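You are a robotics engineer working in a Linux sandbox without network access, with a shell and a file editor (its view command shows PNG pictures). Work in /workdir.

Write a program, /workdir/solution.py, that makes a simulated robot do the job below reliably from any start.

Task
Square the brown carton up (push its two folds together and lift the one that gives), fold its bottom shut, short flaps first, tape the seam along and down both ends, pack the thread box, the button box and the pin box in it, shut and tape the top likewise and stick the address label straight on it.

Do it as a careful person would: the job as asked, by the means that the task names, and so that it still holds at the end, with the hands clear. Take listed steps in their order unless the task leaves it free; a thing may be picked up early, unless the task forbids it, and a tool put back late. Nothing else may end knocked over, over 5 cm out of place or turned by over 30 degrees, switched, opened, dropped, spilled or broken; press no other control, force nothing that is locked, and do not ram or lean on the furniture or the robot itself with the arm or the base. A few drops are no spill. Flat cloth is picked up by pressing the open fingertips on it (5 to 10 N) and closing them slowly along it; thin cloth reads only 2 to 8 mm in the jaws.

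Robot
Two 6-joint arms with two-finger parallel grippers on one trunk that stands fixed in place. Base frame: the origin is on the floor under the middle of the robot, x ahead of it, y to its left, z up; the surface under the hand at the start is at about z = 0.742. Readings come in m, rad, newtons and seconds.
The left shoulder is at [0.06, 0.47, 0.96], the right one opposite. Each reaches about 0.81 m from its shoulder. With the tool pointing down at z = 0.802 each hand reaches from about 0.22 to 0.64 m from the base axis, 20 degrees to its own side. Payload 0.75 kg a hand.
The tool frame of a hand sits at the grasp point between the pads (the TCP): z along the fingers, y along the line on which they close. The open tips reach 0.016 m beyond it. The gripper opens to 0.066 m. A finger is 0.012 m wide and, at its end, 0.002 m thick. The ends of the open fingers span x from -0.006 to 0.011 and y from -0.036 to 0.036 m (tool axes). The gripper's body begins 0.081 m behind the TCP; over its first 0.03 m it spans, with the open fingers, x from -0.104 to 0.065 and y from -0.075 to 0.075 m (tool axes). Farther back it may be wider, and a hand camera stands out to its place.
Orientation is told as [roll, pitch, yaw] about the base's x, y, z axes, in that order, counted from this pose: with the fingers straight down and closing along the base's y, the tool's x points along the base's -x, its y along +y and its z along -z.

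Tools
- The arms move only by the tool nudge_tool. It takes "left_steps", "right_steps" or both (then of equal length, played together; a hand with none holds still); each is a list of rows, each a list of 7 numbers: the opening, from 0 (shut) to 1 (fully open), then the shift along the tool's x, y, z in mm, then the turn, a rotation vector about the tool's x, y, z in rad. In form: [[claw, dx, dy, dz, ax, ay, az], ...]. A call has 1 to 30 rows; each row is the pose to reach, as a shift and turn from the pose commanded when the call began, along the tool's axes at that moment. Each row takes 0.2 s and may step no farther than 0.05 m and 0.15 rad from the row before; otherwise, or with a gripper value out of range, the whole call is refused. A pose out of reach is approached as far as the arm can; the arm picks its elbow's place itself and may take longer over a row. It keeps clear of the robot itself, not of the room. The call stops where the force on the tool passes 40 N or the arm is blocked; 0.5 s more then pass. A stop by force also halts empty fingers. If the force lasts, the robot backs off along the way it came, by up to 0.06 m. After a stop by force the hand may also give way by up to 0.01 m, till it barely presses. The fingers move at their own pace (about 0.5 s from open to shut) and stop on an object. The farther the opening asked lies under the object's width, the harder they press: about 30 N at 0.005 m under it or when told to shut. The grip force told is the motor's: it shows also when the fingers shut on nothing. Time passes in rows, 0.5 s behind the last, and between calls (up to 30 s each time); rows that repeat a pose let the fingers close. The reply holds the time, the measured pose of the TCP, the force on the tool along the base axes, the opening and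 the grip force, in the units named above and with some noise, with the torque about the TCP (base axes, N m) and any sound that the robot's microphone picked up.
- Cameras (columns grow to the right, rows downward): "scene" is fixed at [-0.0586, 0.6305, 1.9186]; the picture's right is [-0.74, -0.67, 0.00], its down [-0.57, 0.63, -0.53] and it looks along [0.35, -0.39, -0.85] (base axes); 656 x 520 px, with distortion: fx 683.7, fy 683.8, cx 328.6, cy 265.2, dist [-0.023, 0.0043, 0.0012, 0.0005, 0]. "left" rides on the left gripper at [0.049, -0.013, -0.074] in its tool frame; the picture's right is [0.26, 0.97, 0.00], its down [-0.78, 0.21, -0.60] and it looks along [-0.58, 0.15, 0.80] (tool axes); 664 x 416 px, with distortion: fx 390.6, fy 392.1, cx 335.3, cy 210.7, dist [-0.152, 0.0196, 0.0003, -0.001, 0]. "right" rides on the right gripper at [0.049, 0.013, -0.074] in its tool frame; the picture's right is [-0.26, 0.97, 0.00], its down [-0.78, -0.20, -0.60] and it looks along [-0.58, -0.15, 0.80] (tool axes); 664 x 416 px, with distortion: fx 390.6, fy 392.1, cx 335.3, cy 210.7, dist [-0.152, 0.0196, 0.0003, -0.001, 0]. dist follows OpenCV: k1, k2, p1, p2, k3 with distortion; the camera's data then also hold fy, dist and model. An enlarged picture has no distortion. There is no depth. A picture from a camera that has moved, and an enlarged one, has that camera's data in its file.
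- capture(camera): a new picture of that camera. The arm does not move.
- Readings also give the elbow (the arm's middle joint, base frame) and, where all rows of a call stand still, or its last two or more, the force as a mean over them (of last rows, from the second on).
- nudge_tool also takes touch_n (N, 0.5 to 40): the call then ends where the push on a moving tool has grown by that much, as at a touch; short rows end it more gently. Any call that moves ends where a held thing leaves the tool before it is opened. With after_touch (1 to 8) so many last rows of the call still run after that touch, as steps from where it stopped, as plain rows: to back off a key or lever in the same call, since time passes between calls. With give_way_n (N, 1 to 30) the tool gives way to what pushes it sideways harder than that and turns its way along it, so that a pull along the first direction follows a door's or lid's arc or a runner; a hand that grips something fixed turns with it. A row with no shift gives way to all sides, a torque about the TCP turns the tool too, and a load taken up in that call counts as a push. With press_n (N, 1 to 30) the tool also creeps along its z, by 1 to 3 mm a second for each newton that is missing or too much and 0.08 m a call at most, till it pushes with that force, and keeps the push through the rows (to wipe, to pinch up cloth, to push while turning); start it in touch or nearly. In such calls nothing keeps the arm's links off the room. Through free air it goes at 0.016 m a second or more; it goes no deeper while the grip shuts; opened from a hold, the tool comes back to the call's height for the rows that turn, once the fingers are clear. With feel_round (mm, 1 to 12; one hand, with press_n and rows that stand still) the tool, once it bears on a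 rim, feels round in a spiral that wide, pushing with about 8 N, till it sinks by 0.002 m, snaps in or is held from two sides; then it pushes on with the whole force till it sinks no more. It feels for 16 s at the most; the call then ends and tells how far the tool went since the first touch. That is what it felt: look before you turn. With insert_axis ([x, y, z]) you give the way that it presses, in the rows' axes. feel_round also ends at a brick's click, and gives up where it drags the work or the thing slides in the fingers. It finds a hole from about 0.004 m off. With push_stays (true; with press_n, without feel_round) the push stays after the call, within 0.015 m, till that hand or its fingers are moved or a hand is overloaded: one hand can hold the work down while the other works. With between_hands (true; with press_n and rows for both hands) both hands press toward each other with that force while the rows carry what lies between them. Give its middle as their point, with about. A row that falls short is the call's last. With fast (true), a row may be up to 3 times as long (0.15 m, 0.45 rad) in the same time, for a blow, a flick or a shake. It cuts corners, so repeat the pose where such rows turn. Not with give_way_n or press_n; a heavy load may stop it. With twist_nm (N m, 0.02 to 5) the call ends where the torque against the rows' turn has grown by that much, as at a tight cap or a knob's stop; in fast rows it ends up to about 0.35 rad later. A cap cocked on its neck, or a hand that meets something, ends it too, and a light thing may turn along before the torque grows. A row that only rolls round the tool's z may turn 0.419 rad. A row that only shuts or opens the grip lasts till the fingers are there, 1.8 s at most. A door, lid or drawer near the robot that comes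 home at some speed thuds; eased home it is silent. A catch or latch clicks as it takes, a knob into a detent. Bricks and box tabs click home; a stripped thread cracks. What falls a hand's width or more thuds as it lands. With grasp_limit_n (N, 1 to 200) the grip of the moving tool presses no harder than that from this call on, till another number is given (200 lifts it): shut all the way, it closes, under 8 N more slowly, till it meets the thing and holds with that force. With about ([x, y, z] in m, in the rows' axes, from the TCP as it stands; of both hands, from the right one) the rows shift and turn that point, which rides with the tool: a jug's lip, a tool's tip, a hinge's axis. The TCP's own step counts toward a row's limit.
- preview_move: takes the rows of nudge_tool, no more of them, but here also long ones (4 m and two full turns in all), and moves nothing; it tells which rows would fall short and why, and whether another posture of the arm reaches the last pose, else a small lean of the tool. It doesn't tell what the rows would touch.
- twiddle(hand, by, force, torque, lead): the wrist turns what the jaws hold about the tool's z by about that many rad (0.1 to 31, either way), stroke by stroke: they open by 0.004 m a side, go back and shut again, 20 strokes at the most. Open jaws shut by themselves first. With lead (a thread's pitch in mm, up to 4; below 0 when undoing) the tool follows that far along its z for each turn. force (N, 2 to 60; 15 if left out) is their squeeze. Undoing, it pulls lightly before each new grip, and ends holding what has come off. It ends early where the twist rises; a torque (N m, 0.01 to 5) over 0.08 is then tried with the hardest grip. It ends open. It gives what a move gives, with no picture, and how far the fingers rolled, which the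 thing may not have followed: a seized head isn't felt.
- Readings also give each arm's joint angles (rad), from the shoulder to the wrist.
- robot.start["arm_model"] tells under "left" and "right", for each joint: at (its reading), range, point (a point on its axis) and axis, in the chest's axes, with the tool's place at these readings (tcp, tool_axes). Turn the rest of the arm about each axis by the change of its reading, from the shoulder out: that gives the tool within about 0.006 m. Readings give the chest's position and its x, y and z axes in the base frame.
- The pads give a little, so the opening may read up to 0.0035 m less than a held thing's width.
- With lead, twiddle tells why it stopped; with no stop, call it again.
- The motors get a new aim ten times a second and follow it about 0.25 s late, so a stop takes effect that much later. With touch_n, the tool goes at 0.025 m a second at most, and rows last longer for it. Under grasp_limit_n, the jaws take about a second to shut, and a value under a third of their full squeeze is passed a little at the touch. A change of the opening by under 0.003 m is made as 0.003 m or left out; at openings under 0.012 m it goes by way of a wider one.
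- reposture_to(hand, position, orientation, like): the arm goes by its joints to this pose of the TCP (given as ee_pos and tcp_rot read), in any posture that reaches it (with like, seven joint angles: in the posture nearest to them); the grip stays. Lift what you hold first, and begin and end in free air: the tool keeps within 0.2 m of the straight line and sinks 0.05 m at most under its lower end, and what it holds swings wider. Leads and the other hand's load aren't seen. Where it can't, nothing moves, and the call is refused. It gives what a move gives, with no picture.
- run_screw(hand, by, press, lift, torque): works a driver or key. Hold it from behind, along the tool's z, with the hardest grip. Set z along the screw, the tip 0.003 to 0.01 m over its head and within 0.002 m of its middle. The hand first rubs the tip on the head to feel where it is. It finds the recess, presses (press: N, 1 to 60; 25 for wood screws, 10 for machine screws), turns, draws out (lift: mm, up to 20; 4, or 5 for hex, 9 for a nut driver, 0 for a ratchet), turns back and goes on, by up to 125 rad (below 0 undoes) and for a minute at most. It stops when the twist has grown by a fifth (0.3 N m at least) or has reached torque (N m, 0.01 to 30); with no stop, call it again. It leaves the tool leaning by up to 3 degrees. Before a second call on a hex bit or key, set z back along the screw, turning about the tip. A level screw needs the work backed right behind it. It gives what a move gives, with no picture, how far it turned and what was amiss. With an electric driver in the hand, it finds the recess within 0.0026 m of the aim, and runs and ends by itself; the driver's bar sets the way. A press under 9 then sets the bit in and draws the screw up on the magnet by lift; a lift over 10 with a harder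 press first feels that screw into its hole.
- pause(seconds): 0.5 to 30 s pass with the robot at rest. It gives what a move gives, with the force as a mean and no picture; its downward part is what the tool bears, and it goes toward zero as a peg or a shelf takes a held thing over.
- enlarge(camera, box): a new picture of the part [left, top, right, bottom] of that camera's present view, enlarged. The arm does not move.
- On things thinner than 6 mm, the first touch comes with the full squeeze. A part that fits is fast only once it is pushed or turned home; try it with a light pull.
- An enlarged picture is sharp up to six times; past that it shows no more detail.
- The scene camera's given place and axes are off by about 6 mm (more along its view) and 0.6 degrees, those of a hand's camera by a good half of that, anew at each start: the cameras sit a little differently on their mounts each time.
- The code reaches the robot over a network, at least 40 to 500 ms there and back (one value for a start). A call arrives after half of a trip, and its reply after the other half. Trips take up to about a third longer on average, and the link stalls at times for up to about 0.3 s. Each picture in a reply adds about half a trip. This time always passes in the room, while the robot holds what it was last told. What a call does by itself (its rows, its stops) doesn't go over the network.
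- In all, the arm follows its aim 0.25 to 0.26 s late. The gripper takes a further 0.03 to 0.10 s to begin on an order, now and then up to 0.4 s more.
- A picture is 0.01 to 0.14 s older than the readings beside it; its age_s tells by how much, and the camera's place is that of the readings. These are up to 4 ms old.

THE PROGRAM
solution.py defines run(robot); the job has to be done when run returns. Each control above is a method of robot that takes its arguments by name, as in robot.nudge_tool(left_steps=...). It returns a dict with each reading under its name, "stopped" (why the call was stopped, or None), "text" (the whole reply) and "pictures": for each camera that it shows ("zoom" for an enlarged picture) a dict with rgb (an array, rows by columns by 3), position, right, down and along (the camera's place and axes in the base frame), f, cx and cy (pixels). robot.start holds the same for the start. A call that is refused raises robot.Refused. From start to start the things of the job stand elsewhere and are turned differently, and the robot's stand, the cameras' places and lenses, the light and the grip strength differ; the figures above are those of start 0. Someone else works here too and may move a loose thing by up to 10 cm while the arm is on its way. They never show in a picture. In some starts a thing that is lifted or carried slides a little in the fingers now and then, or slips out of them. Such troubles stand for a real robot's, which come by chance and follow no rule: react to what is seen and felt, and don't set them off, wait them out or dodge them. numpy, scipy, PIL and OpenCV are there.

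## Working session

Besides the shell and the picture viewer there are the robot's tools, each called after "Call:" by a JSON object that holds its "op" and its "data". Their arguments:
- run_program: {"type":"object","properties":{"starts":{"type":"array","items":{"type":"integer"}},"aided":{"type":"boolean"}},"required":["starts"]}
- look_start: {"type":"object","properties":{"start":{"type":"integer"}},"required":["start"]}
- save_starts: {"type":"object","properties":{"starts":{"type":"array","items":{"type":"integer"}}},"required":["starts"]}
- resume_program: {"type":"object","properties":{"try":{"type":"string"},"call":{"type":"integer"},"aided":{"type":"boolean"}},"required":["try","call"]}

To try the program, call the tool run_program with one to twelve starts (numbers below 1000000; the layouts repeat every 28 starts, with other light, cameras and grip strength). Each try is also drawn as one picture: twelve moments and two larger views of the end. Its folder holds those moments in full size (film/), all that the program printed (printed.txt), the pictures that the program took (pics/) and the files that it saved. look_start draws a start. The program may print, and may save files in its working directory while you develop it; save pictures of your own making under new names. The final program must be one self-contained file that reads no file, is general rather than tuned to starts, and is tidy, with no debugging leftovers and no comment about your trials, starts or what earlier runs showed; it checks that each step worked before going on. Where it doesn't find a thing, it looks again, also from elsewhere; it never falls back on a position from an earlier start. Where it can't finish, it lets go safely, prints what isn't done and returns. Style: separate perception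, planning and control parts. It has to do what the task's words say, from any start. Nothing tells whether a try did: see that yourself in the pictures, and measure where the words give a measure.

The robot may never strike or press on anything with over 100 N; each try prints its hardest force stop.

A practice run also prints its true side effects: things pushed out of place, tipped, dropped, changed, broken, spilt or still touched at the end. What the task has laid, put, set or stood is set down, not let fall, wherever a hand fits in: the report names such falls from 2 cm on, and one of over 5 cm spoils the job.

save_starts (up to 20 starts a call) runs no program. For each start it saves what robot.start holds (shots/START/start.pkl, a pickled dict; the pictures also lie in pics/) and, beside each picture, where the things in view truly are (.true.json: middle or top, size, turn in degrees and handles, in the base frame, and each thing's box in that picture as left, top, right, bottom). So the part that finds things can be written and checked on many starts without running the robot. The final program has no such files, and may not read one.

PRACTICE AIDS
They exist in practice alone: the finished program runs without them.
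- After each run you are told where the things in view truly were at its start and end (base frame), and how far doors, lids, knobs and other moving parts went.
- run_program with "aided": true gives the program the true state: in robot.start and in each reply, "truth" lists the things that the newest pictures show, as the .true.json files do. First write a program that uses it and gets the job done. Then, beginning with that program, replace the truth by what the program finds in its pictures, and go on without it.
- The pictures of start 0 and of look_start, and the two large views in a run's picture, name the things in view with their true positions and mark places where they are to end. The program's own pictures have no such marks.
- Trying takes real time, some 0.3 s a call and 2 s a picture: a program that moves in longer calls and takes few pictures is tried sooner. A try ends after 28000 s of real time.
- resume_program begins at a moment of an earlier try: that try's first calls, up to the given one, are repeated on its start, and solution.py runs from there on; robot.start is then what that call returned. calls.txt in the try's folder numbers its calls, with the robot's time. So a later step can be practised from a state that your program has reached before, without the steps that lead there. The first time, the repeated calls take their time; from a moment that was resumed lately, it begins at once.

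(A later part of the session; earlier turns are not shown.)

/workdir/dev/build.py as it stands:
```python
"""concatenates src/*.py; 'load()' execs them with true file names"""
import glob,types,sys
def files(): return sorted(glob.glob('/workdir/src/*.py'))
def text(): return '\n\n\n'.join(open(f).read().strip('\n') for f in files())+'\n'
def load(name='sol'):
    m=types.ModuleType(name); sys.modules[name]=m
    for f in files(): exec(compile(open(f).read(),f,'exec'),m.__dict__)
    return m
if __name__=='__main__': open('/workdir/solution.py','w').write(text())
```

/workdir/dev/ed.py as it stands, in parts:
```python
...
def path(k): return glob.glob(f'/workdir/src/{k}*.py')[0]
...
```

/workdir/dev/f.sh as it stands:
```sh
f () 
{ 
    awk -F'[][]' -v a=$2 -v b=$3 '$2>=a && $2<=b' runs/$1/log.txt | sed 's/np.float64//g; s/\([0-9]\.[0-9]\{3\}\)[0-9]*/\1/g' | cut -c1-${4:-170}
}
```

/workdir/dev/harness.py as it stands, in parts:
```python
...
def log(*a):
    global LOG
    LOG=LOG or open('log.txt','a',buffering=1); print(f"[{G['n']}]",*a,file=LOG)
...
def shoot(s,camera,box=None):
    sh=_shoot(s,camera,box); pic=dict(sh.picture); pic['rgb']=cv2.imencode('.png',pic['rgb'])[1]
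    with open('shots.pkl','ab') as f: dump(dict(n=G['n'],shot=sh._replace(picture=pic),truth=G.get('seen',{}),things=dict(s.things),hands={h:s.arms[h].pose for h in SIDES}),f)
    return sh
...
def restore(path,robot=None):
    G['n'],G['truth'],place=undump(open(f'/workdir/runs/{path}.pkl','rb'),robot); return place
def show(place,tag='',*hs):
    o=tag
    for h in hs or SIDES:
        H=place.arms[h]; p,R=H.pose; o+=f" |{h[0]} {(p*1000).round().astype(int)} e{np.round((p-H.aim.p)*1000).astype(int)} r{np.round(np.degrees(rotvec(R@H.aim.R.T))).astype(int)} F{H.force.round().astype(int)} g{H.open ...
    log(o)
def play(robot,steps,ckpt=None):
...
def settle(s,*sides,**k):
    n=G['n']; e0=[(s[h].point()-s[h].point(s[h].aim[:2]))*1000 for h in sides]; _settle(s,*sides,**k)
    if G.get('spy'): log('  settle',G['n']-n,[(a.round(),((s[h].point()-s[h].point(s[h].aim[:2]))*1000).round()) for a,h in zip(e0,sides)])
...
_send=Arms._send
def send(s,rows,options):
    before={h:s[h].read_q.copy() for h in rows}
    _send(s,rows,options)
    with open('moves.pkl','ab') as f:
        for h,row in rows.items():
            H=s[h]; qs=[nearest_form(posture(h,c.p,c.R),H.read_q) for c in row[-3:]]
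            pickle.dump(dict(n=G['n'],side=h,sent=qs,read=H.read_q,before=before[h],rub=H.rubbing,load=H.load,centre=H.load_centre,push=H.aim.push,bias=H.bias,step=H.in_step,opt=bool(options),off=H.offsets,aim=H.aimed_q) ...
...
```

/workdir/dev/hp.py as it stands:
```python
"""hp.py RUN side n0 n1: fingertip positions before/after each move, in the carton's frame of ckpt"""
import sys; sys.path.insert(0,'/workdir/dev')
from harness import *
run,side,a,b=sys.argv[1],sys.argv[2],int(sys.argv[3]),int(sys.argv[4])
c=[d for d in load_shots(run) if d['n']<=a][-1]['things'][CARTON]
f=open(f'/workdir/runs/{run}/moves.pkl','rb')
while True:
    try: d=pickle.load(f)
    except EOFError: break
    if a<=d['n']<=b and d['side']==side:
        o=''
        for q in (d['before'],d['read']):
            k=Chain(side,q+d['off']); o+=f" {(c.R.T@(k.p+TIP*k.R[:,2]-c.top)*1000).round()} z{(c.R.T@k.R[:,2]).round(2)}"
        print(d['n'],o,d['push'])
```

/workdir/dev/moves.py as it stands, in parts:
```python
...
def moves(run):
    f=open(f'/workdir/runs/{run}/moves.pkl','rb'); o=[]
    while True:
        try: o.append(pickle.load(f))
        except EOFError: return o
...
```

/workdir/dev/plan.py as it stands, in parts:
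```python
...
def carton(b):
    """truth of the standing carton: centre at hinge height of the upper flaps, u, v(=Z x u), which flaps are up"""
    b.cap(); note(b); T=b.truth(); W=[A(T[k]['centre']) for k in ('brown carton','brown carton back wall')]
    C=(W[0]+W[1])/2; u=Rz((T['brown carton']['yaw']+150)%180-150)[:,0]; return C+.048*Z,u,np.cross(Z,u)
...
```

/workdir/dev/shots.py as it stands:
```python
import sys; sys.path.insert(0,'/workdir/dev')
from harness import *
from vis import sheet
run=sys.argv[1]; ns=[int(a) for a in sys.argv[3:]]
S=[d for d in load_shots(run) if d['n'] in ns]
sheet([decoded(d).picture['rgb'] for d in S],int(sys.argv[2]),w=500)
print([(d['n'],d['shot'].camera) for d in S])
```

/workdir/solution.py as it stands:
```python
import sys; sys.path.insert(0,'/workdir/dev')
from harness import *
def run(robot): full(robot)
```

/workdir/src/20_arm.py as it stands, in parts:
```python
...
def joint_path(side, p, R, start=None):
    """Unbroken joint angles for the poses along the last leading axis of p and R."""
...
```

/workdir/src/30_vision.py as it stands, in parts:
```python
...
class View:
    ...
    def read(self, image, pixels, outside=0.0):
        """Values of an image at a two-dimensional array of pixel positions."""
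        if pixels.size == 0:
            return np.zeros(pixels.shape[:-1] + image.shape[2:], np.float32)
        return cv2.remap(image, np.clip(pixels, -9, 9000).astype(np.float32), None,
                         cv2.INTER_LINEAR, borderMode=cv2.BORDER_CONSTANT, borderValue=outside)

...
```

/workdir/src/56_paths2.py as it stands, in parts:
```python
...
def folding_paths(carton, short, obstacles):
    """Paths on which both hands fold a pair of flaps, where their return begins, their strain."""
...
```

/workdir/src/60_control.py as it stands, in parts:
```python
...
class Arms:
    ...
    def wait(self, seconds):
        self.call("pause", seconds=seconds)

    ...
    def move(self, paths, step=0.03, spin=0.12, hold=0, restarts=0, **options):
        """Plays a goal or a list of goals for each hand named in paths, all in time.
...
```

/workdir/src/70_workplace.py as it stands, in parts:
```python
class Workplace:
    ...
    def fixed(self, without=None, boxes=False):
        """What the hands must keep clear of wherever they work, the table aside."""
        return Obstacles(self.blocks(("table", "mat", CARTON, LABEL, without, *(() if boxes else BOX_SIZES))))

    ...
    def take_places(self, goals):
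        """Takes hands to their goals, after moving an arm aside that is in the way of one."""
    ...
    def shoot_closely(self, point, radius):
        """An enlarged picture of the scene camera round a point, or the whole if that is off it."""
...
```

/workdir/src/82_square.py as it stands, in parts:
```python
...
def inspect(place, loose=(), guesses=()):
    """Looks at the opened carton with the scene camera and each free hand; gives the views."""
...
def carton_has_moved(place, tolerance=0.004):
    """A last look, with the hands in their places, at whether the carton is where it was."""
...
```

```bash
cd /workdir && python3 dev/shots.py 094_start25 4 384 385 397 398 399 400 401 405 406 414 415 416 417; python3 dev/hp.py 094_start25 left 386 396
```

```text
[(384, 'left'), (385, 'scene'), (400, 'right'), (401, 'scene'), (405, 'left'), (406, 'right'), (415, 'left'), (417, 'right')]
386  [-446.   61.  -29.] z[ 0.1  -0.18 -0.98] [-447.   60.  -58.] z[ 0.1  -0.18 -0.98] [0. 0. 0.]
387  [-447.   60.  -58.] z[ 0.1  -0.18 -0.98] [-441.   60.  -60.] z[ 0.1  -0.18 -0.98] [0. 0. 0.]
388  [-441.   60.  -60.] z[ 0.1  -0.18 -0.98] [-443.   61.  -59.] z[ 0.1  -0.19 -0.98] [0. 0. 0.]
389  [-443.   61.  -59.] z[ 0.1  -0.19 -0.98] [-443.   60.  -89.] z[ 0.1  -0.18 -0.98] [0. 0. 0.]
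390  [-443.   60.  -89.] z[ 0.1  -0.18 -0.98] [-444.   58.  -92.] z[ 0.1  -0.19 -0.98] [0. 0. 0.]
391  [-444.   58.  -92.] z[ 0.1  -0.19 -0.98] [-444.   58.  -73.] z[ 0.1  -0.19 -0.98] [0. 0. 0.]
393  [-445.   61.  -28.] z[ 0.09 -0.18 -0.98] [-447.   66.  -16.] z[ 0.09 -0.16 -0.98] [0. 0. 0.]
394  [-447.   66.  -16.] z[ 0.09 -0.16 -0.98] [-449.   70.   28.] z[ 0.09 -0.16 -0.98] [0. 0. 0.]
395  [-449.   70.   28.] z[ 0.09 -0.16 -0.98] [-451.   72.   71.] z[ 0.09 -0.16 -0.98] [0. 0. 0.]
```

View /workdir/view/a.png

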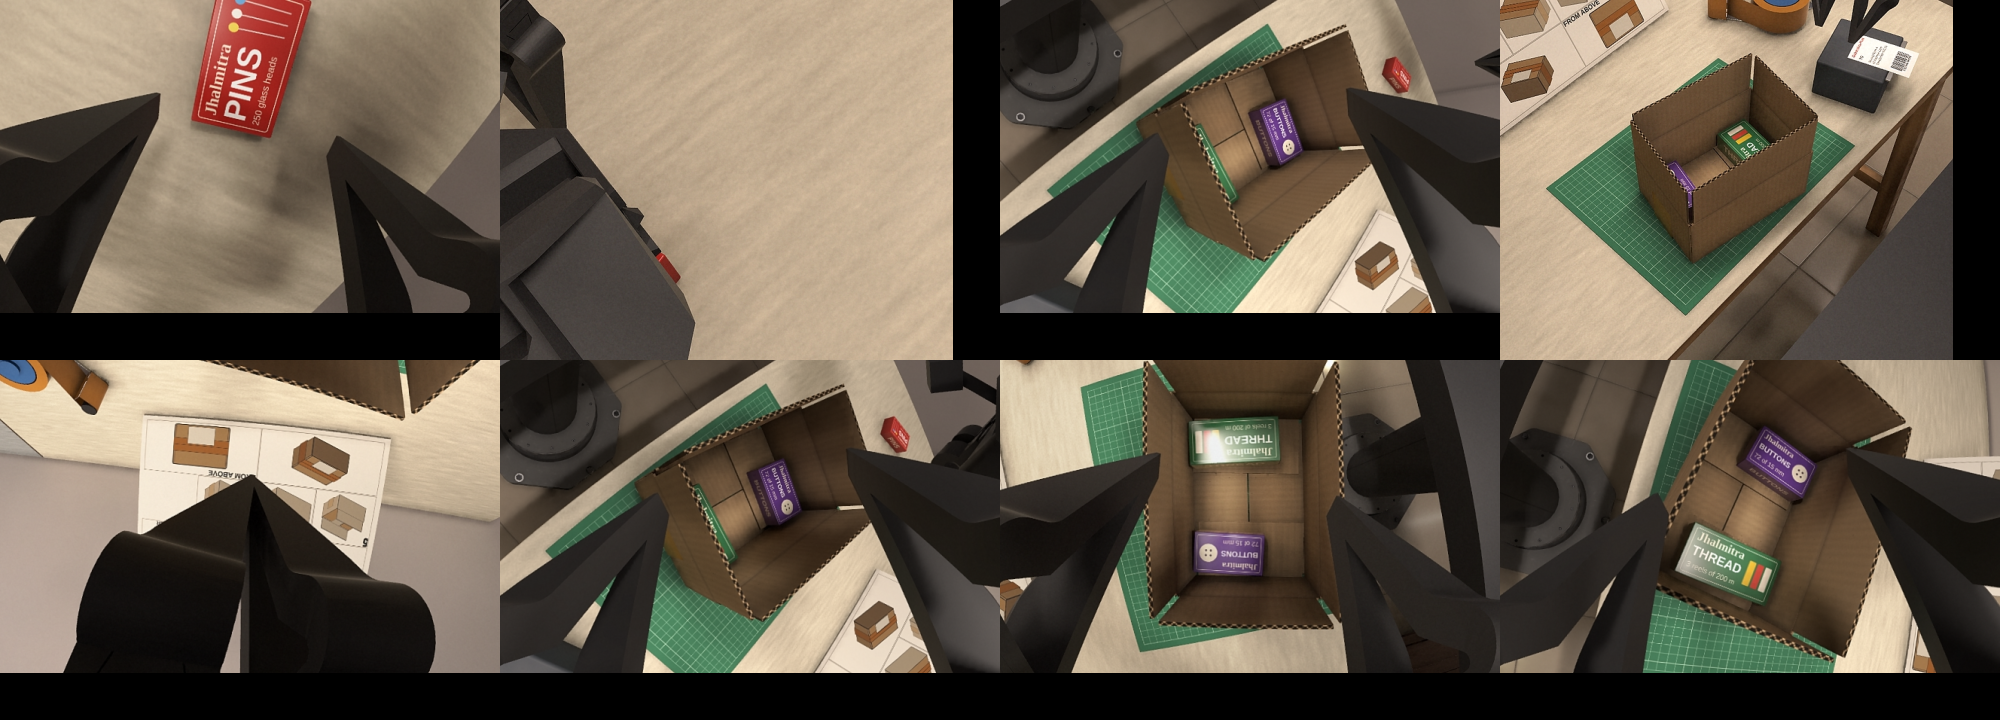

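```bash
cd /workdir && . dev/f.sh; f 094_start7 170 382 190; sed -n 1,75p src/84_close.py
```

```text
[171] recognise carton [0.466 0.105 0.745] -94 [0.83]
[180] recognise carton [0.463 0.142 0.745] -93 [0.34, 0.86]
[180] lay out [0.463 0.142 0.745] -93.365 [0.46  0.22  0.745] -90.0 [(2.615), (0.094)]
[187] recognise carton [0.463 0.144 0.745] -93 [0.83]
[196] recognise carton [0.461 0.204 0.745] -92 [0.83]
[196] lay out [0.461 0.204 0.745] -91.921 [0.46  0.22  0.745] -90.0 [(0.125), (0.094)]
[201] recognise carton [0.461 0.206 0.745] -92 [0.89]
[224] prise 12.0 0.339 0.001
[225] prise 14.0 0.339 0.001
[226] prise 16.0 0.339 0.001
[227] prise 18.0 0.339 0.001
[228] prise 20.0 0.339 0.001
[229] !! stopped in row 3 (left hand): the arm was blocked (hand on something outside); the commanded pose is now the measured one
[229] Trying again, as stopped in row 3 (left hand): the arm was blocked (hand on something outside); the commanded pose is now the measured one.
[242] track [0.46  0.14  0.748] -92 [2. 0. 0. 1. 0.] 0.93
[242]    true (array([0.46 , 0.142, 0.748]), -91.0) lw=2 ([0.461, 0.212, 0.744], -91.0, 0)
[242] lay out [0.462 0.21  0.745] -91.608 [0.46  0.22  0.745] -90.0 [(0.128), (0.094)]
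[247] recognise carton [0.462 0.208 0.745] -92 [0.86]
[270] prise 12.0 0.340 0.008
[280] track [0.46  0.204 0.815] -92 [91.  0.  1.  2.  1.] 0.85
[280]    true (array([0.459, 0.207, 0.816]), -92.0) lw=92 rw=92 ([0.459, 0.205, 0.744], -92.0, 0)
[280] CKPT 2 t=536 real=436 cpu=41
[287] track [0.46  0.203 0.815] -92 [91.  1.  1. -4. -0.] 0.77
[287]    true (array([0.459, 0.207, 0.816]), -92.0) lw=92 rw=92 ([0.459, 0.205, 0.744], -92.0, 0)
[303] spot [ 0.453 -0.037  0.861] -33 1.0 0.75
[308] track [ 0.454 -0.037  0.861] -33 [87. -0.  1.  0. -1.] 0.75
[308]    true (array([ 0.454, -0.034,  0.861]), -33.0) ftf=1 lw=87 rw=87 ([0.413, -0.092, 0.861], -33.0, 90)
[308] CKPT 3 t=587 real=479 cpu=47
[308] closing place [ 0.454 -0.037  0.861] -33 [ 0.455 -0.04   0.861] -33 1.36 1.17
[308] fold 0.005
[314] track [ 0.454 -0.037  0.861] -33 [87.  0.  0.  0. -1.] 0.77
[314]    true (array([ 0.454, -0.034,  0.861]), -33.0) lw=87 rw=87 ([0.413, -0.092, 0.861], -33.0, 90)
[318] Trying again, as a hand could not follow its path.
[325] spot [ 0.4   -0.037  0.861] 41 1.0 0.13
[331] track [0.418 0.047 0.861] -42 [ 95. -11.  44.  81. -49.] 0.26
[331]    true (array([0.388, 0.123, 0.964]), -113.0) Ktf=6 ftf=-1 lbf=71 lw=88 rbf=98 rtf=1 rw=88 ([0.333, 0.169, 0.958], -113.0, 84)
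[332] spot [0.42  0.044 0.861] -43 1.0 0.32
[337] track [0.302 0.098 0.861] -32 [81. 18.  5. 54. -3.] 0.26
[337]    true (array([0.306, 0.148, 0.99 ]), -100.0) Ktf=6 ftf=-1 lbf=83 lw=88 rbf=98 rtf=1 rw=88 ([0.253, 0.197, 0.988], -100.0, 87)
[338] spot [0.296 0.078 0.861] -128 1.0 0.43
[343] track [0.346 0.007 0.861] -119 [27. 81.  1. -5. 83.] 0.19
[343]    true (array([0.359, 0.194, 1.021]), 90.0) Ktf=6 ftf=-1 lbf=84 lw=87 rbf=98 rtf=1 rw=87 ([0.398, 0.252, 1.033], 90.0, 97)
[344] spot [0.391 0.049 0.861] -131 1.0 0.28
[344] Trying again, as the carton does not look as it should.
[351] spot [ 0.398 -0.037  0.861] -118 1.0 0.21
[356] track [0.115 0.167 0.861] -148 [  3. -28.  -3.  16. -13.] 0.36
[356]    true (array([0.239, 0.218, 0.988]), -141.0) Ktf=6 ftf=-1 lbf=84 lw=87 rbf=98 rtf=1 rw=87 ([0.201, 0.278, 0.988], -141.0, 88)
[356] fold 2.055
[358] !! stopped in row 7 (left hand): the force on the tool passed its limit at 50 N (the readings are from after the stop); the commanded pose is now the measured one
[358] Trying again, as stopped in row 7 (left hand): the force on the tool passed its limit at 50 N (the readings are from after the stop); the commanded pose is now the measured one.
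[365] spot [0.183 0.273 0.861] 150 1.0 0.34
[367] !! stopped in row 9 (left hand): the arm was blocked (hand on something outside); the commanded pose is now the measured one
[367] Trying again, as stopped in row 9 (left hand): the arm was blocked (hand on something outside); the commanded pose is now the measured one.
[373] spot [0.076 0.348 0.861] 160 1.0 0.38
[375] !! stopped in row 6 (left hand): the force on the tool passed its limit at 57 N (the readings are from after the stop); the commanded pose is now the measured one
[375] Trying again, as stopped in row 6 (left hand): the force on the tool passed its limit at 57 N (the readings are from after the stop); the commanded pose is now the measured one.
[377] !! left hand out of reach, approached as far as the arm can: row 5 (row 5: joint 5 at its end (1 is at the shoulder); short by 0.007 m and 0.0 rad)
[379] spot [0.009 0.368 0.861] 156 1.0 0.4
[379] REFUSED reposture_to it found no way there; nothing moved
[380] !! stopped in row 9 (left hand): the force on the tool passed its limit at 40 N (the readings are from after the stop); the commanded pose is now the measured one
[380] Trying again, as stopped in row 9 (left hand): the force on the tool passed its limit at 40 N (the readings are from after the stop); the commanded pose is now the measured one.
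[380] TROUBLE 4 stopped in row 9 (left hand): the force on the tool passed its limit at 40 N (the readings are from after the stop); the commanded pose is now the measured one ['<lambda>:87'
[380] CKPT trouble t=724 real=631 cpu=76
def fold_flaps(place, short):
    """Folds a pair of the upper flaps farther than they are to stay, as they spring back."""
    arms, carton = place.arms, place.things[CARTON]
    paths, count, cost = folding_paths(carton, short, place.fixed())
    print("fold", cost)
    place.take_places({side: path[0] for side, path in paths.items()})
    if carton_has_moved(place):
        return
    arms.settle(*SIDES)
    arms.move({side: path[1:count] for side, path in paths.items()}, step=0.01)
    arms.wait(15)
    arms.move({side: path[count:] for side, path in paths.items()}, step=0.02)
    pair = SHORT_FLAPS if short else LONG_FLAPS
    joints = carton.joints.copy()
    joints[list(pair)] = 85 if short else 52
    place.things[CARTON] = carton.at(joints=joints)
    inspect(place, loose=pair)


def note_gun(hand, gun):
    hand.hold(GUN, gun, GUN_BALLS)
    hand.load, hand.load_centre = GUN_MASS, hand.held.p
    hand.tool_point, hand.upright = hand.held.point(ROLLER), hand.held.R[:, 2]


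def measure_gun(place, views):
    """Finds how the gun lies in the right hand; tells whether it is fit for taping."""
    hand = place.arms[RIGHT]
    if abs(hand.opening - HANDLE_WIDTH) > 0.006:
        return False
    expected = hand.held.carried(HOME, hand.pose)
    gun, fit = fit_held_gun(expected, hand.pose, views, list(place.things.values()))
    print("gun", round(float(fit), 2), (expected.R.T @ (gun.point(ROLLER) - expected.point(ROLLER)) * 1000).round(), np.degrees(rotvec(expected.R.T @ gun.R)).round())
    if fit < 0.3:
        return False
    note_gun(hand, gun)
    return norm(rotvec(hand.held.R @ HANGING_GUN.R.T)) < np.radians(14)


def gun_views(place):
    return [place.view(RIGHT), place.close_view(place.things[GUN].point(GUN_GRASP), 0.22)]


def swing_gun(place, angle):
    """Swings the gun about its roll, where it lies."""
    arms, gun = place.arms, place.things[GUN]
    path = easiest(RIGHT, gun_swings(gun, angle), place.fixed(without=GUN))[0]
    place.take_places({RIGHT: path[0]})
    path = last_look(place, GUN, gun_views(place), path)
    if not path:
        return
    arms.move({RIGHT: path[0]})
    arms.settle(RIGHT)
    arms.move({RIGHT: path[1:3]}, step=0.01, hold=1)
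    arms.move({RIGHT: path[3:]}, step=0.008)
    place.things[GUN] = swung(gun, angle)
    locate(place, GUN, gun_views(place))


def take_gun(place):
    """Grips the gun by its handle; lifted, it swings down until it bears on the palm."""
    arms, hand, gun = place.arms, place.arms[RIGHT], place.things[GUN]
    angle = plan_gun_swing(gun, place.fixed(without=GUN))
    if angle:
        if place.gun_heading is None:
            place.gun_heading = heading(gun.R[:, 0])
        swing_gun(place, angle)
        return
    path = easiest(RIGHT, gun_grasps(gun), place.fixed(without=GUN))[0]
    place.take_places({RIGHT: path[0]})
    path = last_look(place, GUN, gun_views(place), path)
    if not path:
        return
    goal, gun = path[1], place.things[GUN]
    arms.move({RIGHT: goal.by(0.025 * Z)})
```

```bash
cd /workdir && python3 dev/shots.py 094_start7 3 312 313 314 325 330 331; python3 dev/hp.py 094_start7 left 314 324;python3 dev/hp.py 094_start7 right 314 324; sed -n 1,110p src/56_paths2.py; sed -n 314,325p runs/094_start7/calls.txt
```

```text
[(312, 'scene'), (313, 'left'), (314, 'right'), (325, 'scene'), (330, 'right'), (331, 'scene')]
315  [-101.   23.   97.] z[ 0.58 -0.   -0.82] [-101.   23.   94.] z[ 0.58  0.   -0.82] [0. 0. 0.]
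319  [-77.  32. -31.] z[ 0.24  0.   -0.97] [-68.  41. -20.] z[ 0.27  0.01 -0.96] [0. 0. 0.]
320  [-68.  41. -20.] z[ 0.27  0.01 -0.96] [-77.  41.  13.] z[ 0.25  0.01 -0.97] [0. 0. 0.]
321  [-77.  41.  13.] z[ 0.25  0.01 -0.97] [-82.  43.  51.] z[ 0.24  0.01 -0.97] [0. 0. 0.]
315  [103.  37.  86.] z[-0.15  0.56 -0.81] [102.  38.  87.] z[-0.15  0.56 -0.81] [0. 0. 0.]
316  [102.  38.  87.] z[-0.15  0.56 -0.81] [100.  37.  87.] z[-0.16  0.56 -0.81] [0. 0. 0.]
317  [100.  37.  87.] z[-0.16  0.56 -0.81] [102.  37.  88.] z[-0.15  0.56 -0.81] [0. 0. 0.]
322  [ 61.  49. -30.] z[-0.1   0.39 -0.92] [ 45.  55. -26.] z[-0.11  0.4  -0.91] [0. 0. 0.]
323  [ 45.  55. -26.] z[-0.11  0.4  -0.91] [67. 36. 14.] z[-0.1   0.39 -0.92] [0. 0. 0.]
324  [67. 36. 14.] z[-0.1   0.39 -0.92] [67. 28. 56.] z[-0.09  0.42 -0.9 ] [0. 0. 0.]
# ---- turning the standing carton ----

def turning_paths(carton, target):
    """Ways in which the left hand can pinch an upright flap and draw the carton along by it."""
    short = carton.joints[UPPER + NEAR_END] < 15
    out = -X if short else Y
    hinge = ((LENGTH if short else WIDTH) + CARD) / 2 * out - short * SHORT_FLAP_DROP * Z
    for lean, roll in itertools.product((0, 12, 24, 36), (-90, 90)):
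        path = []
        for share in np.linspace(0, 1, 9):
            axes = glide(carton, target, min(1.3 * share, 1)).R
            top = carton.top + share ** 2 * (target.top - carton.top)
            point = top + axes @ (hinge + 0.029 * blend(Z, out, share ** 2 * lean))
            R = within_reach(LEFT, point, aimed(heading(-axes @ out), share ** 2 * lean, roll), ZERO)
            path.append(Goal(point, R, 0.7, ZERO))
        above = path[0].p + 0.075 * Z
        yield [path[0]._replace(p=above, R=within_reach(LEFT, above, path[0].R, ZERO))] + path


# ---- folding flaps: the flap's angle, the fingertip's radius, tilt, opening and force ----

SHORT_FOLD = ((-12, 0.088, 22, 0.7, 0), (-16, 0.055, 22, 0.7, 0), (0, 0.053, 22, 0.7, 0),
              (20, 0.053, 22, 0.7, 3), (45, 0.052, 22, 0.7, 4), (70, 0.05, 22, 0.5, 4),
              (90, 0.046, 22, 0.2, 4), (115, 0.042, 20, 0, 5), (135, 0.04, 15, 0, 5),
              (160, 0.036, 12, 0, 6))
SHORT_RETURN = ((135, 0.04, 15, 0, 3), (110, 0.04, 20, 0, 0), (80, 0.04, 22, 0, 0),
                (45, 0.06, 22, 0, 0), (20, 0.11, 22, 0, 0))
LONG_FOLD = ((-10, 0.095, 30, 0.7, 0), (-16, 0.052, 30, 0.7, 0), (0, 0.05, 30, 0.7, 0),
             (25, 0.05, 30, 0.7, 4), (45, 0.05, 35, 0.5, 5), (70, 0.048, 38, 0.3, 5),
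             (92, 0.045, 38, 0.1, 6))
LONG_RETURN = ((70, 0.048, 38, 0.1, 2), (40, 0.05, 35, 0.1, 0), (10, 0.08, 35, 0.1, 0))
BRACING = ((-12, 0.088, 22, 0.7, 0), (20, -0.016, 22, 0.7, 0),
           *((0, -0.014, 22, 0.7, force) for force in (1, 3, 3, 2, 1)),
           (20, -0.016, 22, 0.7, 0), (-12, 0.088, 22, 0.7, 0))


def on_flap(side, hinge, inward, lean, angle, radius, tilt, grip, force):
    """The fingers astride a flap, with the pad of the outer one on it."""
    R = turn(inward, lean) @ aimed(heading(inward), tilt, -90 if side == LEFT else 90)
    pad = vec(0.003, -JAW / 2 * grip * np.sign(R[:, 1] @ inward), TIP)
    normal = blend(inward, -Z, angle)
    point = hinge + radius * blend(Z, inward, angle) - 0.002 * normal
    R = within_reach(side, point, R, pad)
    return Goal(point - R @ pad, R, grip, force * normal)


def from_rest(stages, rest):
    """The stages of a fold for a flap that already stands at the angle rest."""
    rest -= np.clip(rest, -6, 3)
    return [(angle + rest if angle < 0 else max(angle, rest), *more) for angle, *more in stages]


def folding_stages(carton, short):
    """Each hand's stages of folding a pair of flaps, and how many of them come before the return.

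    The two pushes balance as long as the flaps stand alike. If one is far ahead, its hand braces
    the wall instead, while the other flap catches up.
    """
    fold, back = (SHORT_FOLD, SHORT_RETURN) if short else (LONG_FOLD, LONG_RETURN)
    rests = dict(zip((RIGHT, LEFT), carton.joints[list(SHORT_FLAPS if short else LONG_FLAPS)]))
    behind, ahead = sorted(SIDES, key=rests.get)
    if rests[behind] < min(rests[ahead] - 15, 38):
        count = len(BRACING) - 2
        return {ahead: BRACING, behind: from_rest(fold[:count] + back[-2:], rests[behind])}, count
    return {side: from_rest(fold + back, rests[side]) for side in SIDES}, len(fold)


def flap_paths(side, carton, short, stages):
    """Paths on which a hand can go through the stages at its flap."""
    sign = 1 if side == LEFT else -1
    if short:
        inward, across = sign * carton.u, blend(carton.u, carton.v, carton.corner_angle)
        middle = carton.top - (LENGTH + CARD) / 2 * inward - SHORT_FLAP_DROP * Z
        hinges = [middle + aside * across for aside in (0.02, 0.035, 0.005)]
        leans = (0, -11, 11) if side == LEFT else (-11, 0, -22)
    else:
        inward = -sign * carton.v
        hinges = [carton.top - (WIDTH + CARD) / 2 * inward]
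        leans = (-22, -11, -33, 0) if side == LEFT else (0, 11, -11)
    for flatter, hinge, lean in itertools.product((0, 13), hinges, leans):
        yield [on_flap(side, hinge, inward, lean, angle, radius, tilt + flatter * (angle < 100), *more)
               for angle, radius, tilt, *more in stages]


def folding_paths(carton, short, obstacles):
    """Paths on which both hands fold a pair of flaps, where their return begins, their strain."""
    paths, (stages, count) = {}, folding_stages(carton, short)
    if short:
        blocks = carton.blocks()
        obstacles = obstacles.plus([blocks[3 + flap]._replace(half=blocks[3 + flap].half - 0.014)
                                    for flap in LONG_FLAPS])
    for side in (RIGHT, LEFT):
        paths[side] = easiest(side, flap_paths(side, carton, short, stages[side]), obstacles,
                              beside=paths.get(RIGHT))[0]
    return paths, count, strain(paths, obstacles)


# ---- taping: the roller's place along and above the seam, the handle's rise, the force ----

GUN_GRASP, GUN_GRASP_TILT, GUN_HANG = vec(-0.089, -0.025, -0.007), 24, 48
SWINGING_GRIP = 22
GUN_BALLS = np.c_[[ROLLER, vec(0.095, -0.033, 0), vec(0.054, -0.038, 0), ZERO, vec(-0.076, -0.023, 0),
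                   vec(-0.166, -0.025, 0)], (0.03, 0.03, 0.035, 0.062, 0.03, 0.022)]
HANGING_GUN = KINDS[GUN].model.at(ZERO).carried((GUN_GRASP, aimed(0, GUN_HANG, 180)), HOME)
TAPE_NEAR = ((0.143, 0.03, 72, 0, 0), (0.135, -0.04, 78, 0, 0), (0.124, -0.04, 78, 0, 0))
TAPE_UP = ((0.116, -0.04, 78, 0, 0), (0.109, -0.04, 78, -7, 0), (0.109, -0.002, 78, -7, 0))
TAPE_OVER = ((0.111, 0.008, 78, -4, 0), (0.111, 0.028, 77, -1, 0))
TAPE_IN = ((0.088, 0.026, 77, -1, 0),)
TAPE_ON = ((0.085, 0.014, 77, -1, -12), (0.035, 0.014, 77, -1, -12))
TAPE_ALONG = ((-0.03, 0.014, 65, -1, -12), (-0.104, 0.014, 45, -1, -10))
314 605.0 s capture
315 606.1 s nudge_tool
316 606.9 s nudge_tool
317 607.9 s nudge_tool
318 613.4 s nudge_tool
319 615.2 s nudge_tool
320 617.0 s nudge_tool
321 618.9 s nudge_tool
322 620.9 s nudge_tool
323 622.8 s nudge_tool
324 624.6 s nudge_tool
325 624.8 s capture
```

View /workdir/view/a.png

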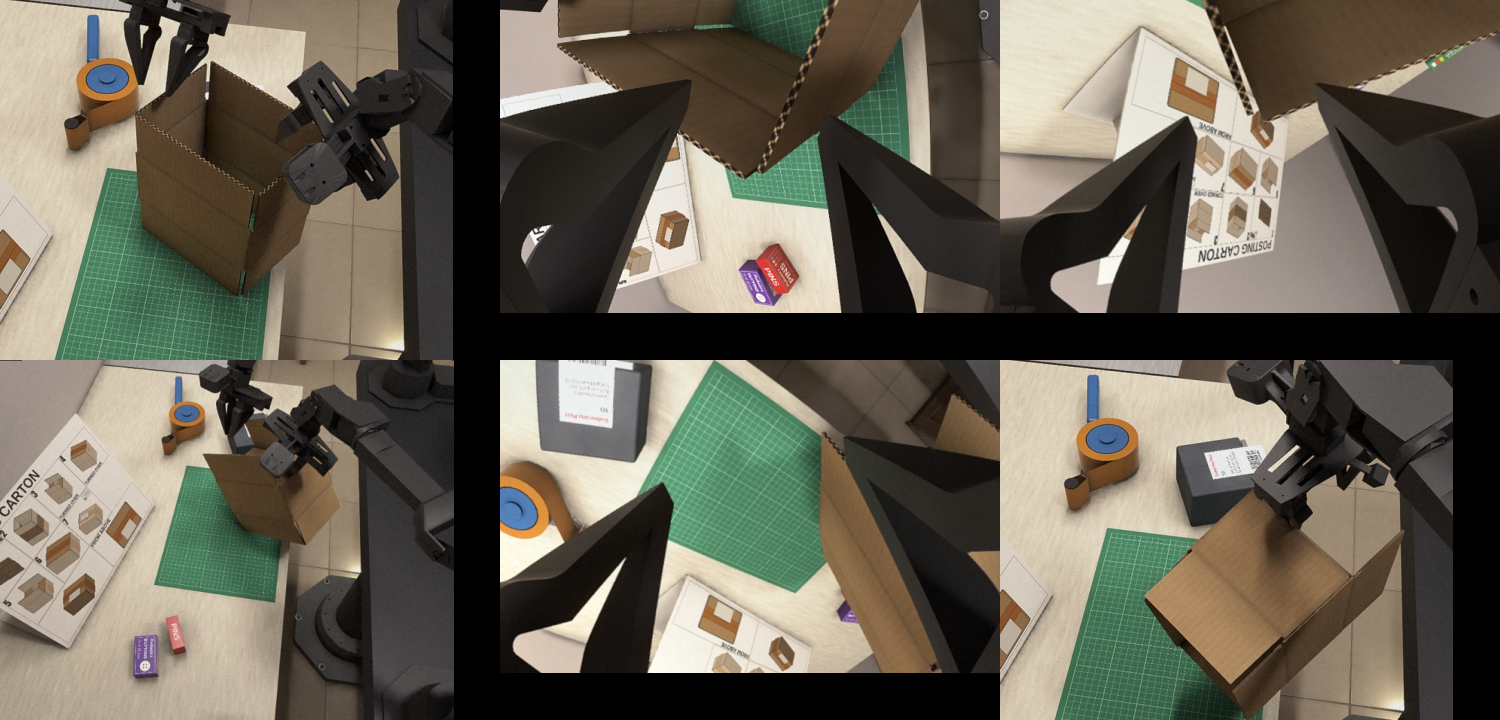

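```bash
cd /workdir && . dev/f.sh; cat > /tmp/a.py <<'E'
import sys; sys.path.insert(0,'/workdir/dev')
from harness import *
place=restore('094_start7/3'); c=place.things[CARTON]
paths,count,cost=folding_paths(c,True,place.fixed())
for s in SIDES:
    P=paths[s]; q=joint_path(s,np.array([g.p for g in P]),np.array([g.R for g in P]))
    for g,qq in list(zip(P,q))[:count]: print(s,(c.R.T@(g.p+TIP*g.R[:,2]-c.top)*1000).round(),(c.R.T@g.R[:,2]).round(2),qq.round(2))
f=open('/workdir/runs/094_start7/moves.pkl','rb')
while True:
    try: d=pickle.load(f)
    except EOFError: break
    if d['n'] in (315,317,319,322): print(d['n'],d['side'],(d['before']+d['off']).round(2),(d['read']+d['off']).round(2),d['bias'].round(3))
E
python3 /tmp/a.py; f 094_start7 60 171 150
```

```text
left [-102.   23.   95.] [ 0.57  0.   -0.82] [-1.03  0.24  1.52  0.34  0.85 -2.18]
left [-99.  23.  62.] [ 0.57  0.   -0.82] [-1.03  0.27  1.58  0.37  0.76 -2.22]
left [-84.  23.  62.] [ 0.57  0.   -0.82] [-1.01  0.32  1.52  0.35  0.77 -2.19]
left [-66.  23.  60.] [ 0.57  0.   -0.82] [-1.    0.37  1.44  0.33  0.79 -2.16]
left [-46.  23.  47.] [ 0.57  0.   -0.82] [-0.98  0.44  1.37  0.32  0.78 -2.14]
left [-41.  23.  24.] [ 0.57  0.   -0.82] [-0.98  0.48  1.38  0.34  0.73 -2.16]
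left [-49.  23.   2.] [ 0.57  0.   -0.82] [-0.98  0.48  1.46  0.38  0.66 -2.21]
left [-62.  23. -20.] [ 0.34 -0.   -0.94] [-0.95  0.6   1.25  0.15  0.97 -2.01]
left [-71.  23. -31.] [ 0.26  0.   -0.97] [-0.95  0.63  1.21  0.11  1.06 -1.98]
left [-87.  23. -37.] [ 0.21  0.   -0.98] [-0.95  0.62  1.24  0.09  1.09 -1.97]
right [101.  37.  88.] [-0.15  0.56 -0.81] [ 0.56  0.73  0.75  0.41  1.19 -0.44]
right [98. 37. 54.] [-0.17  0.53 -0.83] [ 0.57  0.76  0.78  0.41  1.17 -0.45]
right [83. 37. 55.] [-0.19  0.5  -0.84] [ 0.59  0.76  0.77  0.41  1.2  -0.43]
right [65. 37. 53.] [-0.21  0.48 -0.85] [ 0.61  0.76  0.78  0.41  1.22 -0.4 ]
right [46. 37. 41.] [-0.24  0.43 -0.87] [ 0.64  0.79  0.75  0.4   1.27 -0.37]
right [41. 38. 21.] [-0.25  0.41 -0.88] [ 0.65  0.82  0.76  0.4   1.26 -0.36]
right [51. 38.  1.] [-0.25  0.41 -0.88] [ 0.64  0.84  0.78  0.41  1.22 -0.37]
right [ 65.  38. -19.] [-0.21  0.39 -0.9 ] [ 0.63  0.88  0.77  0.37  1.2  -0.37]
right [ 74.  38. -30.] [-0.13  0.38 -0.92] [ 0.64  0.88  0.78  0.28  1.17 -0.37]
right [ 89.  38. -36.] [-0.07  0.38 -0.92] [ 0.64  0.89  0.77  0.22  1.14 -0.37]
315 left [-1.03  0.24  1.52  0.33  0.85 -2.18] [-1.03  0.24  1.52  0.34  0.84 -2.18] [-0.001  0.001  0.001  0.001  0.001  0.001]
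315 right [ 0.56  0.74  0.74  0.41  1.2  -0.44] [ 0.56  0.73  0.75  0.41  1.19 -0.44] [-0.     0.    -0.    -0.002  0.001  0.002]
317 right [ 0.56  0.73  0.75  0.42  1.19 -0.45] [ 0.56  0.73  0.74  0.41  1.2  -0.43] [-0.     0.    -0.001 -0.001  0.003  0.005]
319 left [-0.93  0.62  1.23  0.09  1.07 -1.99] [-0.92  0.6   1.22  0.11  1.06 -1.98] [-0.001  0.001  0.001  0.001  0.001  0.001]
322 right [ 0.68  0.89  0.76  0.24  1.14 -0.36] [ 0.7   0.89  0.75  0.25  1.14 -0.35] [-0.     0.    -0.001 -0.001  0.003  0.005]
[61] recognise carton [0.466 0.103 0.745] -94 [0.83]
[61] recognise tape gun [ 0.685 -0.301  0.769] 102 [0.62]
[61] recognise label feeder [ 0.453 -0.256  0.816] 21 [0.7]
[61] recognise thread box [0.417 0.334 0.757] 65 [0.57]
[61] recognise button box [0.627 0.402 0.756] 103 [0.82]
[61] recognise pin box [0.52  0.313 0.753] 128 [0.67]
[61] CKPT 1 t=137 real=104 cpu=7
[61] lay out [0.466 0.103 0.745] -94.028 [0.46  0.22  0.745] -90.0 [(3.024), (0.094)]
[64] recognise thread box [0.456 0.387 0.757] 64 [0.31, 0.83]
[67] recognise thread box [0.458 0.389 0.757] 64 [0.91]
[80] recognise thread box [0.448 0.556 0.757] 4 [0.98]
[80] lay out [0.466 0.103 0.745] -94.028 [0.46  0.22  0.745] -90.0 [(3.024), (0.094)]
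[83] recognise pin box [0.519 0.313 0.753] 129 [0.91]
[89] !! stopped in row 6 (left hand): the held thing left the tool; the commanded pose is now the measured one
[89] Trying again, as stopped in row 6 (left hand): the held thing left the tool; the commanded pose is now the measured one.
[98] track [0.46  0.036 0.748] -94 [ 2.  3. -0.  4. -2.] 0.92
[98]    true (array([0.46 , 0.038, 0.748]), -94.0) lw=2 ([0.465, 0.108, 0.744], -94.0, 0)
[98] lay out [0.466 0.105 0.745] -94.173 [0.46  0.22  0.745] -90.0 [(2.751), (0.094)]
[105] recognise pin box [0.587 0.356 0.753] 114 [0.0, 0.52]
[109] recognise pin box [0.593 0.377 0.753] 25 [0.0, 0.46]
[112] recognise pin box [0.593 0.377 0.753] 25 [0.0, 0.4]
[127] recognise pin box [0.579 0.35  0.753] 130 [0.0, 0.32]
[130] recognise pin box [0.587 0.357 0.753] 114 [0.0, 0.36]
[133] recognise pin box [0.587 0.357 0.753] 115 [0.0, 0.35]
[136] recognise pin box [0.586 0.358 0.753] 115 [0.0, 0.48]
[150] recognise pin box [0.57  0.35  0.753] 115 [0.0, 0.35]
[153] recognise pin box [0.586 0.357 0.753] 114 [0.0, 0.41]
[153] Trying again, as the pin box is not to be found.
[164] track [0.46  0.036 0.748] -94 [ 2.  3.  6.  5. -2.] 0.87
[164]    true (array([0.46 , 0.038, 0.748]), -94.0) lw=2 ([0.465, 0.108, 0.744], -94.0, 0)
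[164] lay out [0.466 0.105 0.745] -94.192 [0.46  0.22  0.745] -90.0 [(2.752), (0.094)]
[171] recognise carton [0.466 0.105 0.745] -94 [0.83]
```

```bash
cd /workdir && python3 - <<'E'
s=open('dev/harness.py').read()
s=s.replace("""    _send(s,rows,options)
    with open('moves.pkl','ab') as f:""","""    try: _send(s,rows,options)
    except Trouble as e: show(G['place'],'STOP '+str(e)[:40],*rows); raise
    finally: note_move(s,rows,options,before)
def note_move(s,rows,options,before):
    with open('moves.pkl','ab') as f:""")
open('dev/harness.py','w').write(s)
E
cat > solution.py <<'E'
import sys; sys.path.insert(0,'/workdir/dev')
from harness import *
def exp(place):
    arms=place.arms; carton=place.things[CARTON]
    paths,count,cost=folding_paths(carton,True,place.fixed())
    place.take_places({s: p[0] for s,p in paths.items()}); carton_has_moved(place); arms.settle(*SIDES)
    try: arms.move({s: p[1:count] for s,p in paths.items()}, step=0.01)
    except Trouble as e: log(G['last']['text'][:900])
    show(place,'end'); place.shoot_closely(carton.top,.2); arms.wait(2); show(place,'later'); place.shoot('left'); place.shoot('right')
    arms.move({s: p[count:] for s,p in paths.items()}, step=0.02); show(place,'back'); inspect(place,SHORT_FLAPS)
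def run(robot): play(robot,[exp],'094_start7/3')
E
cat dev/ed.py
```

```text
"""sub(file, old, new); fn(file, name, newsrc) replaces a top-level def"""
import re,glob
def path(k): return glob.glob(f'/workdir/src/{k}*.py')[0]
def sub(k,old,new,n=1):
    p=path(k); s=open(p).read(); assert s.count(old)>=1,(k,old); assert n!=1 or s.count(old)==1,('many',k,old); open(p,'w').write(s.replace(old,new))
def fn(name,new):
    for p in glob.glob('/workdir/src/*.py'):
        s=open(p).read(); m=re.search(rf'^def {name}\(.*?(?=^\n\n\S|\Z)',s,re.S|re.M)
        if m:
            t=new.strip('\n')+'\n'
            open(p,'w').write(s[:m.start()]+t+s[m.end():] if new.strip() else (s[:m.start()]+s[m.end():].lstrip('\n')).rstrip('\n')+'\n'); return
    raise KeyError(name)
```

Call:
{"op": "resume_program", "data": {"try": "094_start7", "call": 308, "aided": true}}

```text
start 7: the program ran to its end; ended at 620 s after 19 calls; force stops 1, the hardest at 40 N; side effects: none; picture: runs/095_start7/film.png
truly, at the start (base frame, m): brown carton middle [0.465, 0.108, 0.744], turned -94.0 degrees; thread box middle [0.414, 0.337, 0.757], turned 65.0 degrees; brown carton inside top [0.423, 0.111, 0.815], turned -94.0 degrees; button box middle [0.624, 0.407, 0.756], turned 104.0 degrees; pin box middle [0.518, 0.317, 0.753], turned -51.0 degrees; address label middle [0.455, -0.252, 0.815], turned -69.0 degrees; brown carton back bottom flap middle [0.372, -0.026, 0.753], turned to 0.0 degrees (shut 90.0, open 0.0); brown carton back wall middle [0.456, -0.031, 0.753], turned to 178.0 degrees (shut 90.0, open 0.0); brown carton front bottom flap middle [0.381, 0.114, 0.744], turned to 0.0 degrees (shut 90.0, open 0.0); brown carton left bottom flap middle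 [0.387, 0.144, 0.75], turned to 0.0 degrees (shut 90.0, open 0.0); brown carton back top flap middle [0.54, -0.037, 0.753], turned to 0.0 degrees (shut 90.0, open 0.0); brown carton left wall middle [0.467, 0.138, 0.75], turned to 2.0 degrees (shut 90.0, open 0.0); brown carton front top flap middle [0.549, 0.103, 0.744], turned to 0.0 degrees (shut 90.0, open 0.0); brown carton left top flap middle [0.547, 0.133, 0.75], turned to 0.0 degrees (shut 90.0, open 0.0); label feeder middle [0.486, -0.24, 0.777], turned -69.0 degrees
truly, at the end (base frame, m): brown carton middle [0.369, -0.041, 0.861], turned -39.0 degrees; brown carton inside top [0.414, 0.015, 0.903], turned -39.0 degrees; button box middle [0.629, 0.412, 0.756], turned 104.0 degrees; pin box middle [0.576, 0.358, 0.762], turned -65.0 degrees; address label middle [0.455, -0.252, 0.815], turned -69.0 degrees; brown carton front bottom flap middle [0.369, -0.041, 0.945], turned to -0.1 degrees (shut 90.0, open 0.0); brown carton back bottom flap middle [0.465, 0.066, 0.945], turned to 0.1 degrees (shut 90.0, open 0.0); brown carton left bottom flap middle [0.363, 0.054, 0.916], turned to 72.7 degrees (shut 90.0, open 0.0); brown carton right bottom flap middle [0.494, -0.05, 0.941], turned to 3.4 degrees (shut 90.0, open 0.0); brown carton back wall middle [0.465, 0.066, 0.861], turned to 92.9 degrees (shut 90.0, open 0.0); brown carton left wall middle [0.338, 0.077, 0.861], turned to 87.1 degrees (shut 90.0, open 0.0); brown carton right wall middle [0.496, -0.052, 0.861], turned to 87.1 degrees (shut 90.0, open 0.0); brown carton left top flap middle [0.338, 0.077, 0.781], turned to 0.1 degrees (shut 90.0, open 0.0); brown carton front top flap middle [0.369, -0.041, 0.777], turned to 1.2 degrees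 (shut 90.0, open 0.0); brown carton back top flap middle [0.463, 0.064, 0.777], turned to 4.0 degrees (shut 90.0, open 0.0); brown carton right top flap middle [0.496, -0.052, 0.781], turned to -0.1 degrees (shut 90.0, open 0.0)
truly, parts that move: brown carton back bottom flap turns from 90 (shut) to 0 (open) degrees: 0 at the start, 0 to 0.1 on the way, 0.1 at the end; brown carton back wall turns from 90 (shut) to 0 (open) degrees: 178 at the start, 45 to 178 on the way, 92.9 at the end; brown carton front bottom flap turns from 90 (shut) to 0 (open) degrees: 0 at the start, -0.1 to 0.1 on the way, -0.1 at the end; brown carton left bottom flap turns from 90 (shut) to 0 (open) degrees: 0 at the start, 0 to 130.8 on the way, 72.7 at the end; brown carton back top flap turns from 90 (shut) to 0 (open) degrees: 0 at the start, 0 to 13.4 on the way, 4 at the end; brown carton left wall turns from 90 (shut) to 0 (open) degrees: 2 at the start, 2 to 135 on the way, 87.1 at the end; brown carton front top flap turns from 90 (shut) to 0 (open) degrees: 0 at the start, -1.5 to 1.4 on the way, 1.2 at the end; brown carton left top flap turns from 90 (shut) to 0 (open) degrees: 0 at the start, 0 to 0.1 on the way, 0.1 at the end
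```

```bash
cd /workdir && cat runs/095_start7/log.txt | cut -c1-330; python3 dev/shots.py 095_start7 3 319 320 321 322 323
```

```text
[314] track [ 0.454 -0.037  0.861] -33 [87.  0.  0. -0. -1.] 0.76
[314]    true (array([ 0.454, -0.034,  0.861]), -33.0) lw=87 rw=87 ([0.413, -0.092, 0.861], -33.0, 90)
[315] !! stopped in row 24 (right hand): the force on the tool passed its limit at 40 N (the readings are from after the stop); the commanded pose is now the measured one
[315] STOP stopped in row 24 (right hand): the forc |r [529 -20 949] e[0 0 0] r[0 0 0] F[8 8 6] g25 |l [406  35 898] e[0 0 0] r[0 0 0] F[-6  9  0] g0
[315] time_s: 604.9
left_ee_pos: [0.4072, 0.0399, 0.8981]
left_tcp_rot: [-0.241, -0.038, 0.942]
left_contact_force: [-6.1, 8.9, -0.2]
left_wrist_torque: [-0.21, -0.19, -0.1]
left_grip_width: 0.0
left_finger_force: 23.9
left_joint angles: [0.93, 0.607, 0.0, 1.234, -0.12, 1.084, 1.911]
left_elbow: [0.192, 0.2931, 1.1722]
right_ee_pos: [0.5293, -0.0146, 0.9518]
right_tcp_rot: [0.068, -0.532, 1.039]
right_contact_force: [8.3, 7.9, 5.9]
right_wrist_torque: [-0.24, 0.02, 0.08]
right_grip_width: 0.0246
right_finger_force: 7.2
right_joint angles: [0.7, 0.827, 0.0, 0.728, 0.262, 1.114, -0.417]
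right_elbow: [0.2599, -0.3019, 1.1191]
left joints allow a turn about the tool's z of: [4.887, -1.047]
right joints allow a turn about the tool's z of: [3.316, -2.618]
chest position: [-0.0002, 0.0, 0.9601]
chest axes: [[1.0, 0.0, 0.0002], [0.0, 1.0, 0.0], [-0.0002, 0.0, 1.0]]
stops so far: 2, the hardest at 40 N
[315] end |l [406  35 898] e[0 0 0] r[0 0 0] F[-6  9  0] g0 |r [529 -20 949] e[0 0 0] r[0 0 0] F[8 8 6] g25
[317] later |l [406  34 899] e[ 0 -1  1] r[0 0 0] F[-4  4  1] g0 |r [528 -20 949] e[-1  0  0] r[0 0 0] F[-1  0  2] g24
[320] back |l [ 403   24 1034] e[-1  0 12] r[-2 -1  0] F[ 1 -1 -6] g0 |r [ 529  -53 1032] e[ 0 -1  9] r[ 0 -1  0] F[ 4  2 -5] g2
[327] track [0.417 0.011 0.861] -40 [87. -3.  4.  0. 70.] 0.57
[327]    true (array([0.417, 0.012, 0.861]), -39.0) Ktf=4 ftf=1 lbf=73 lw=87 rbf=3 rw=87 ([0.369, -0.041, 0.861], -39.0, 90)
[327] CKPT exp t=619 real=337 cpu=4
[(319, 'right'), (323, 'left')]
```

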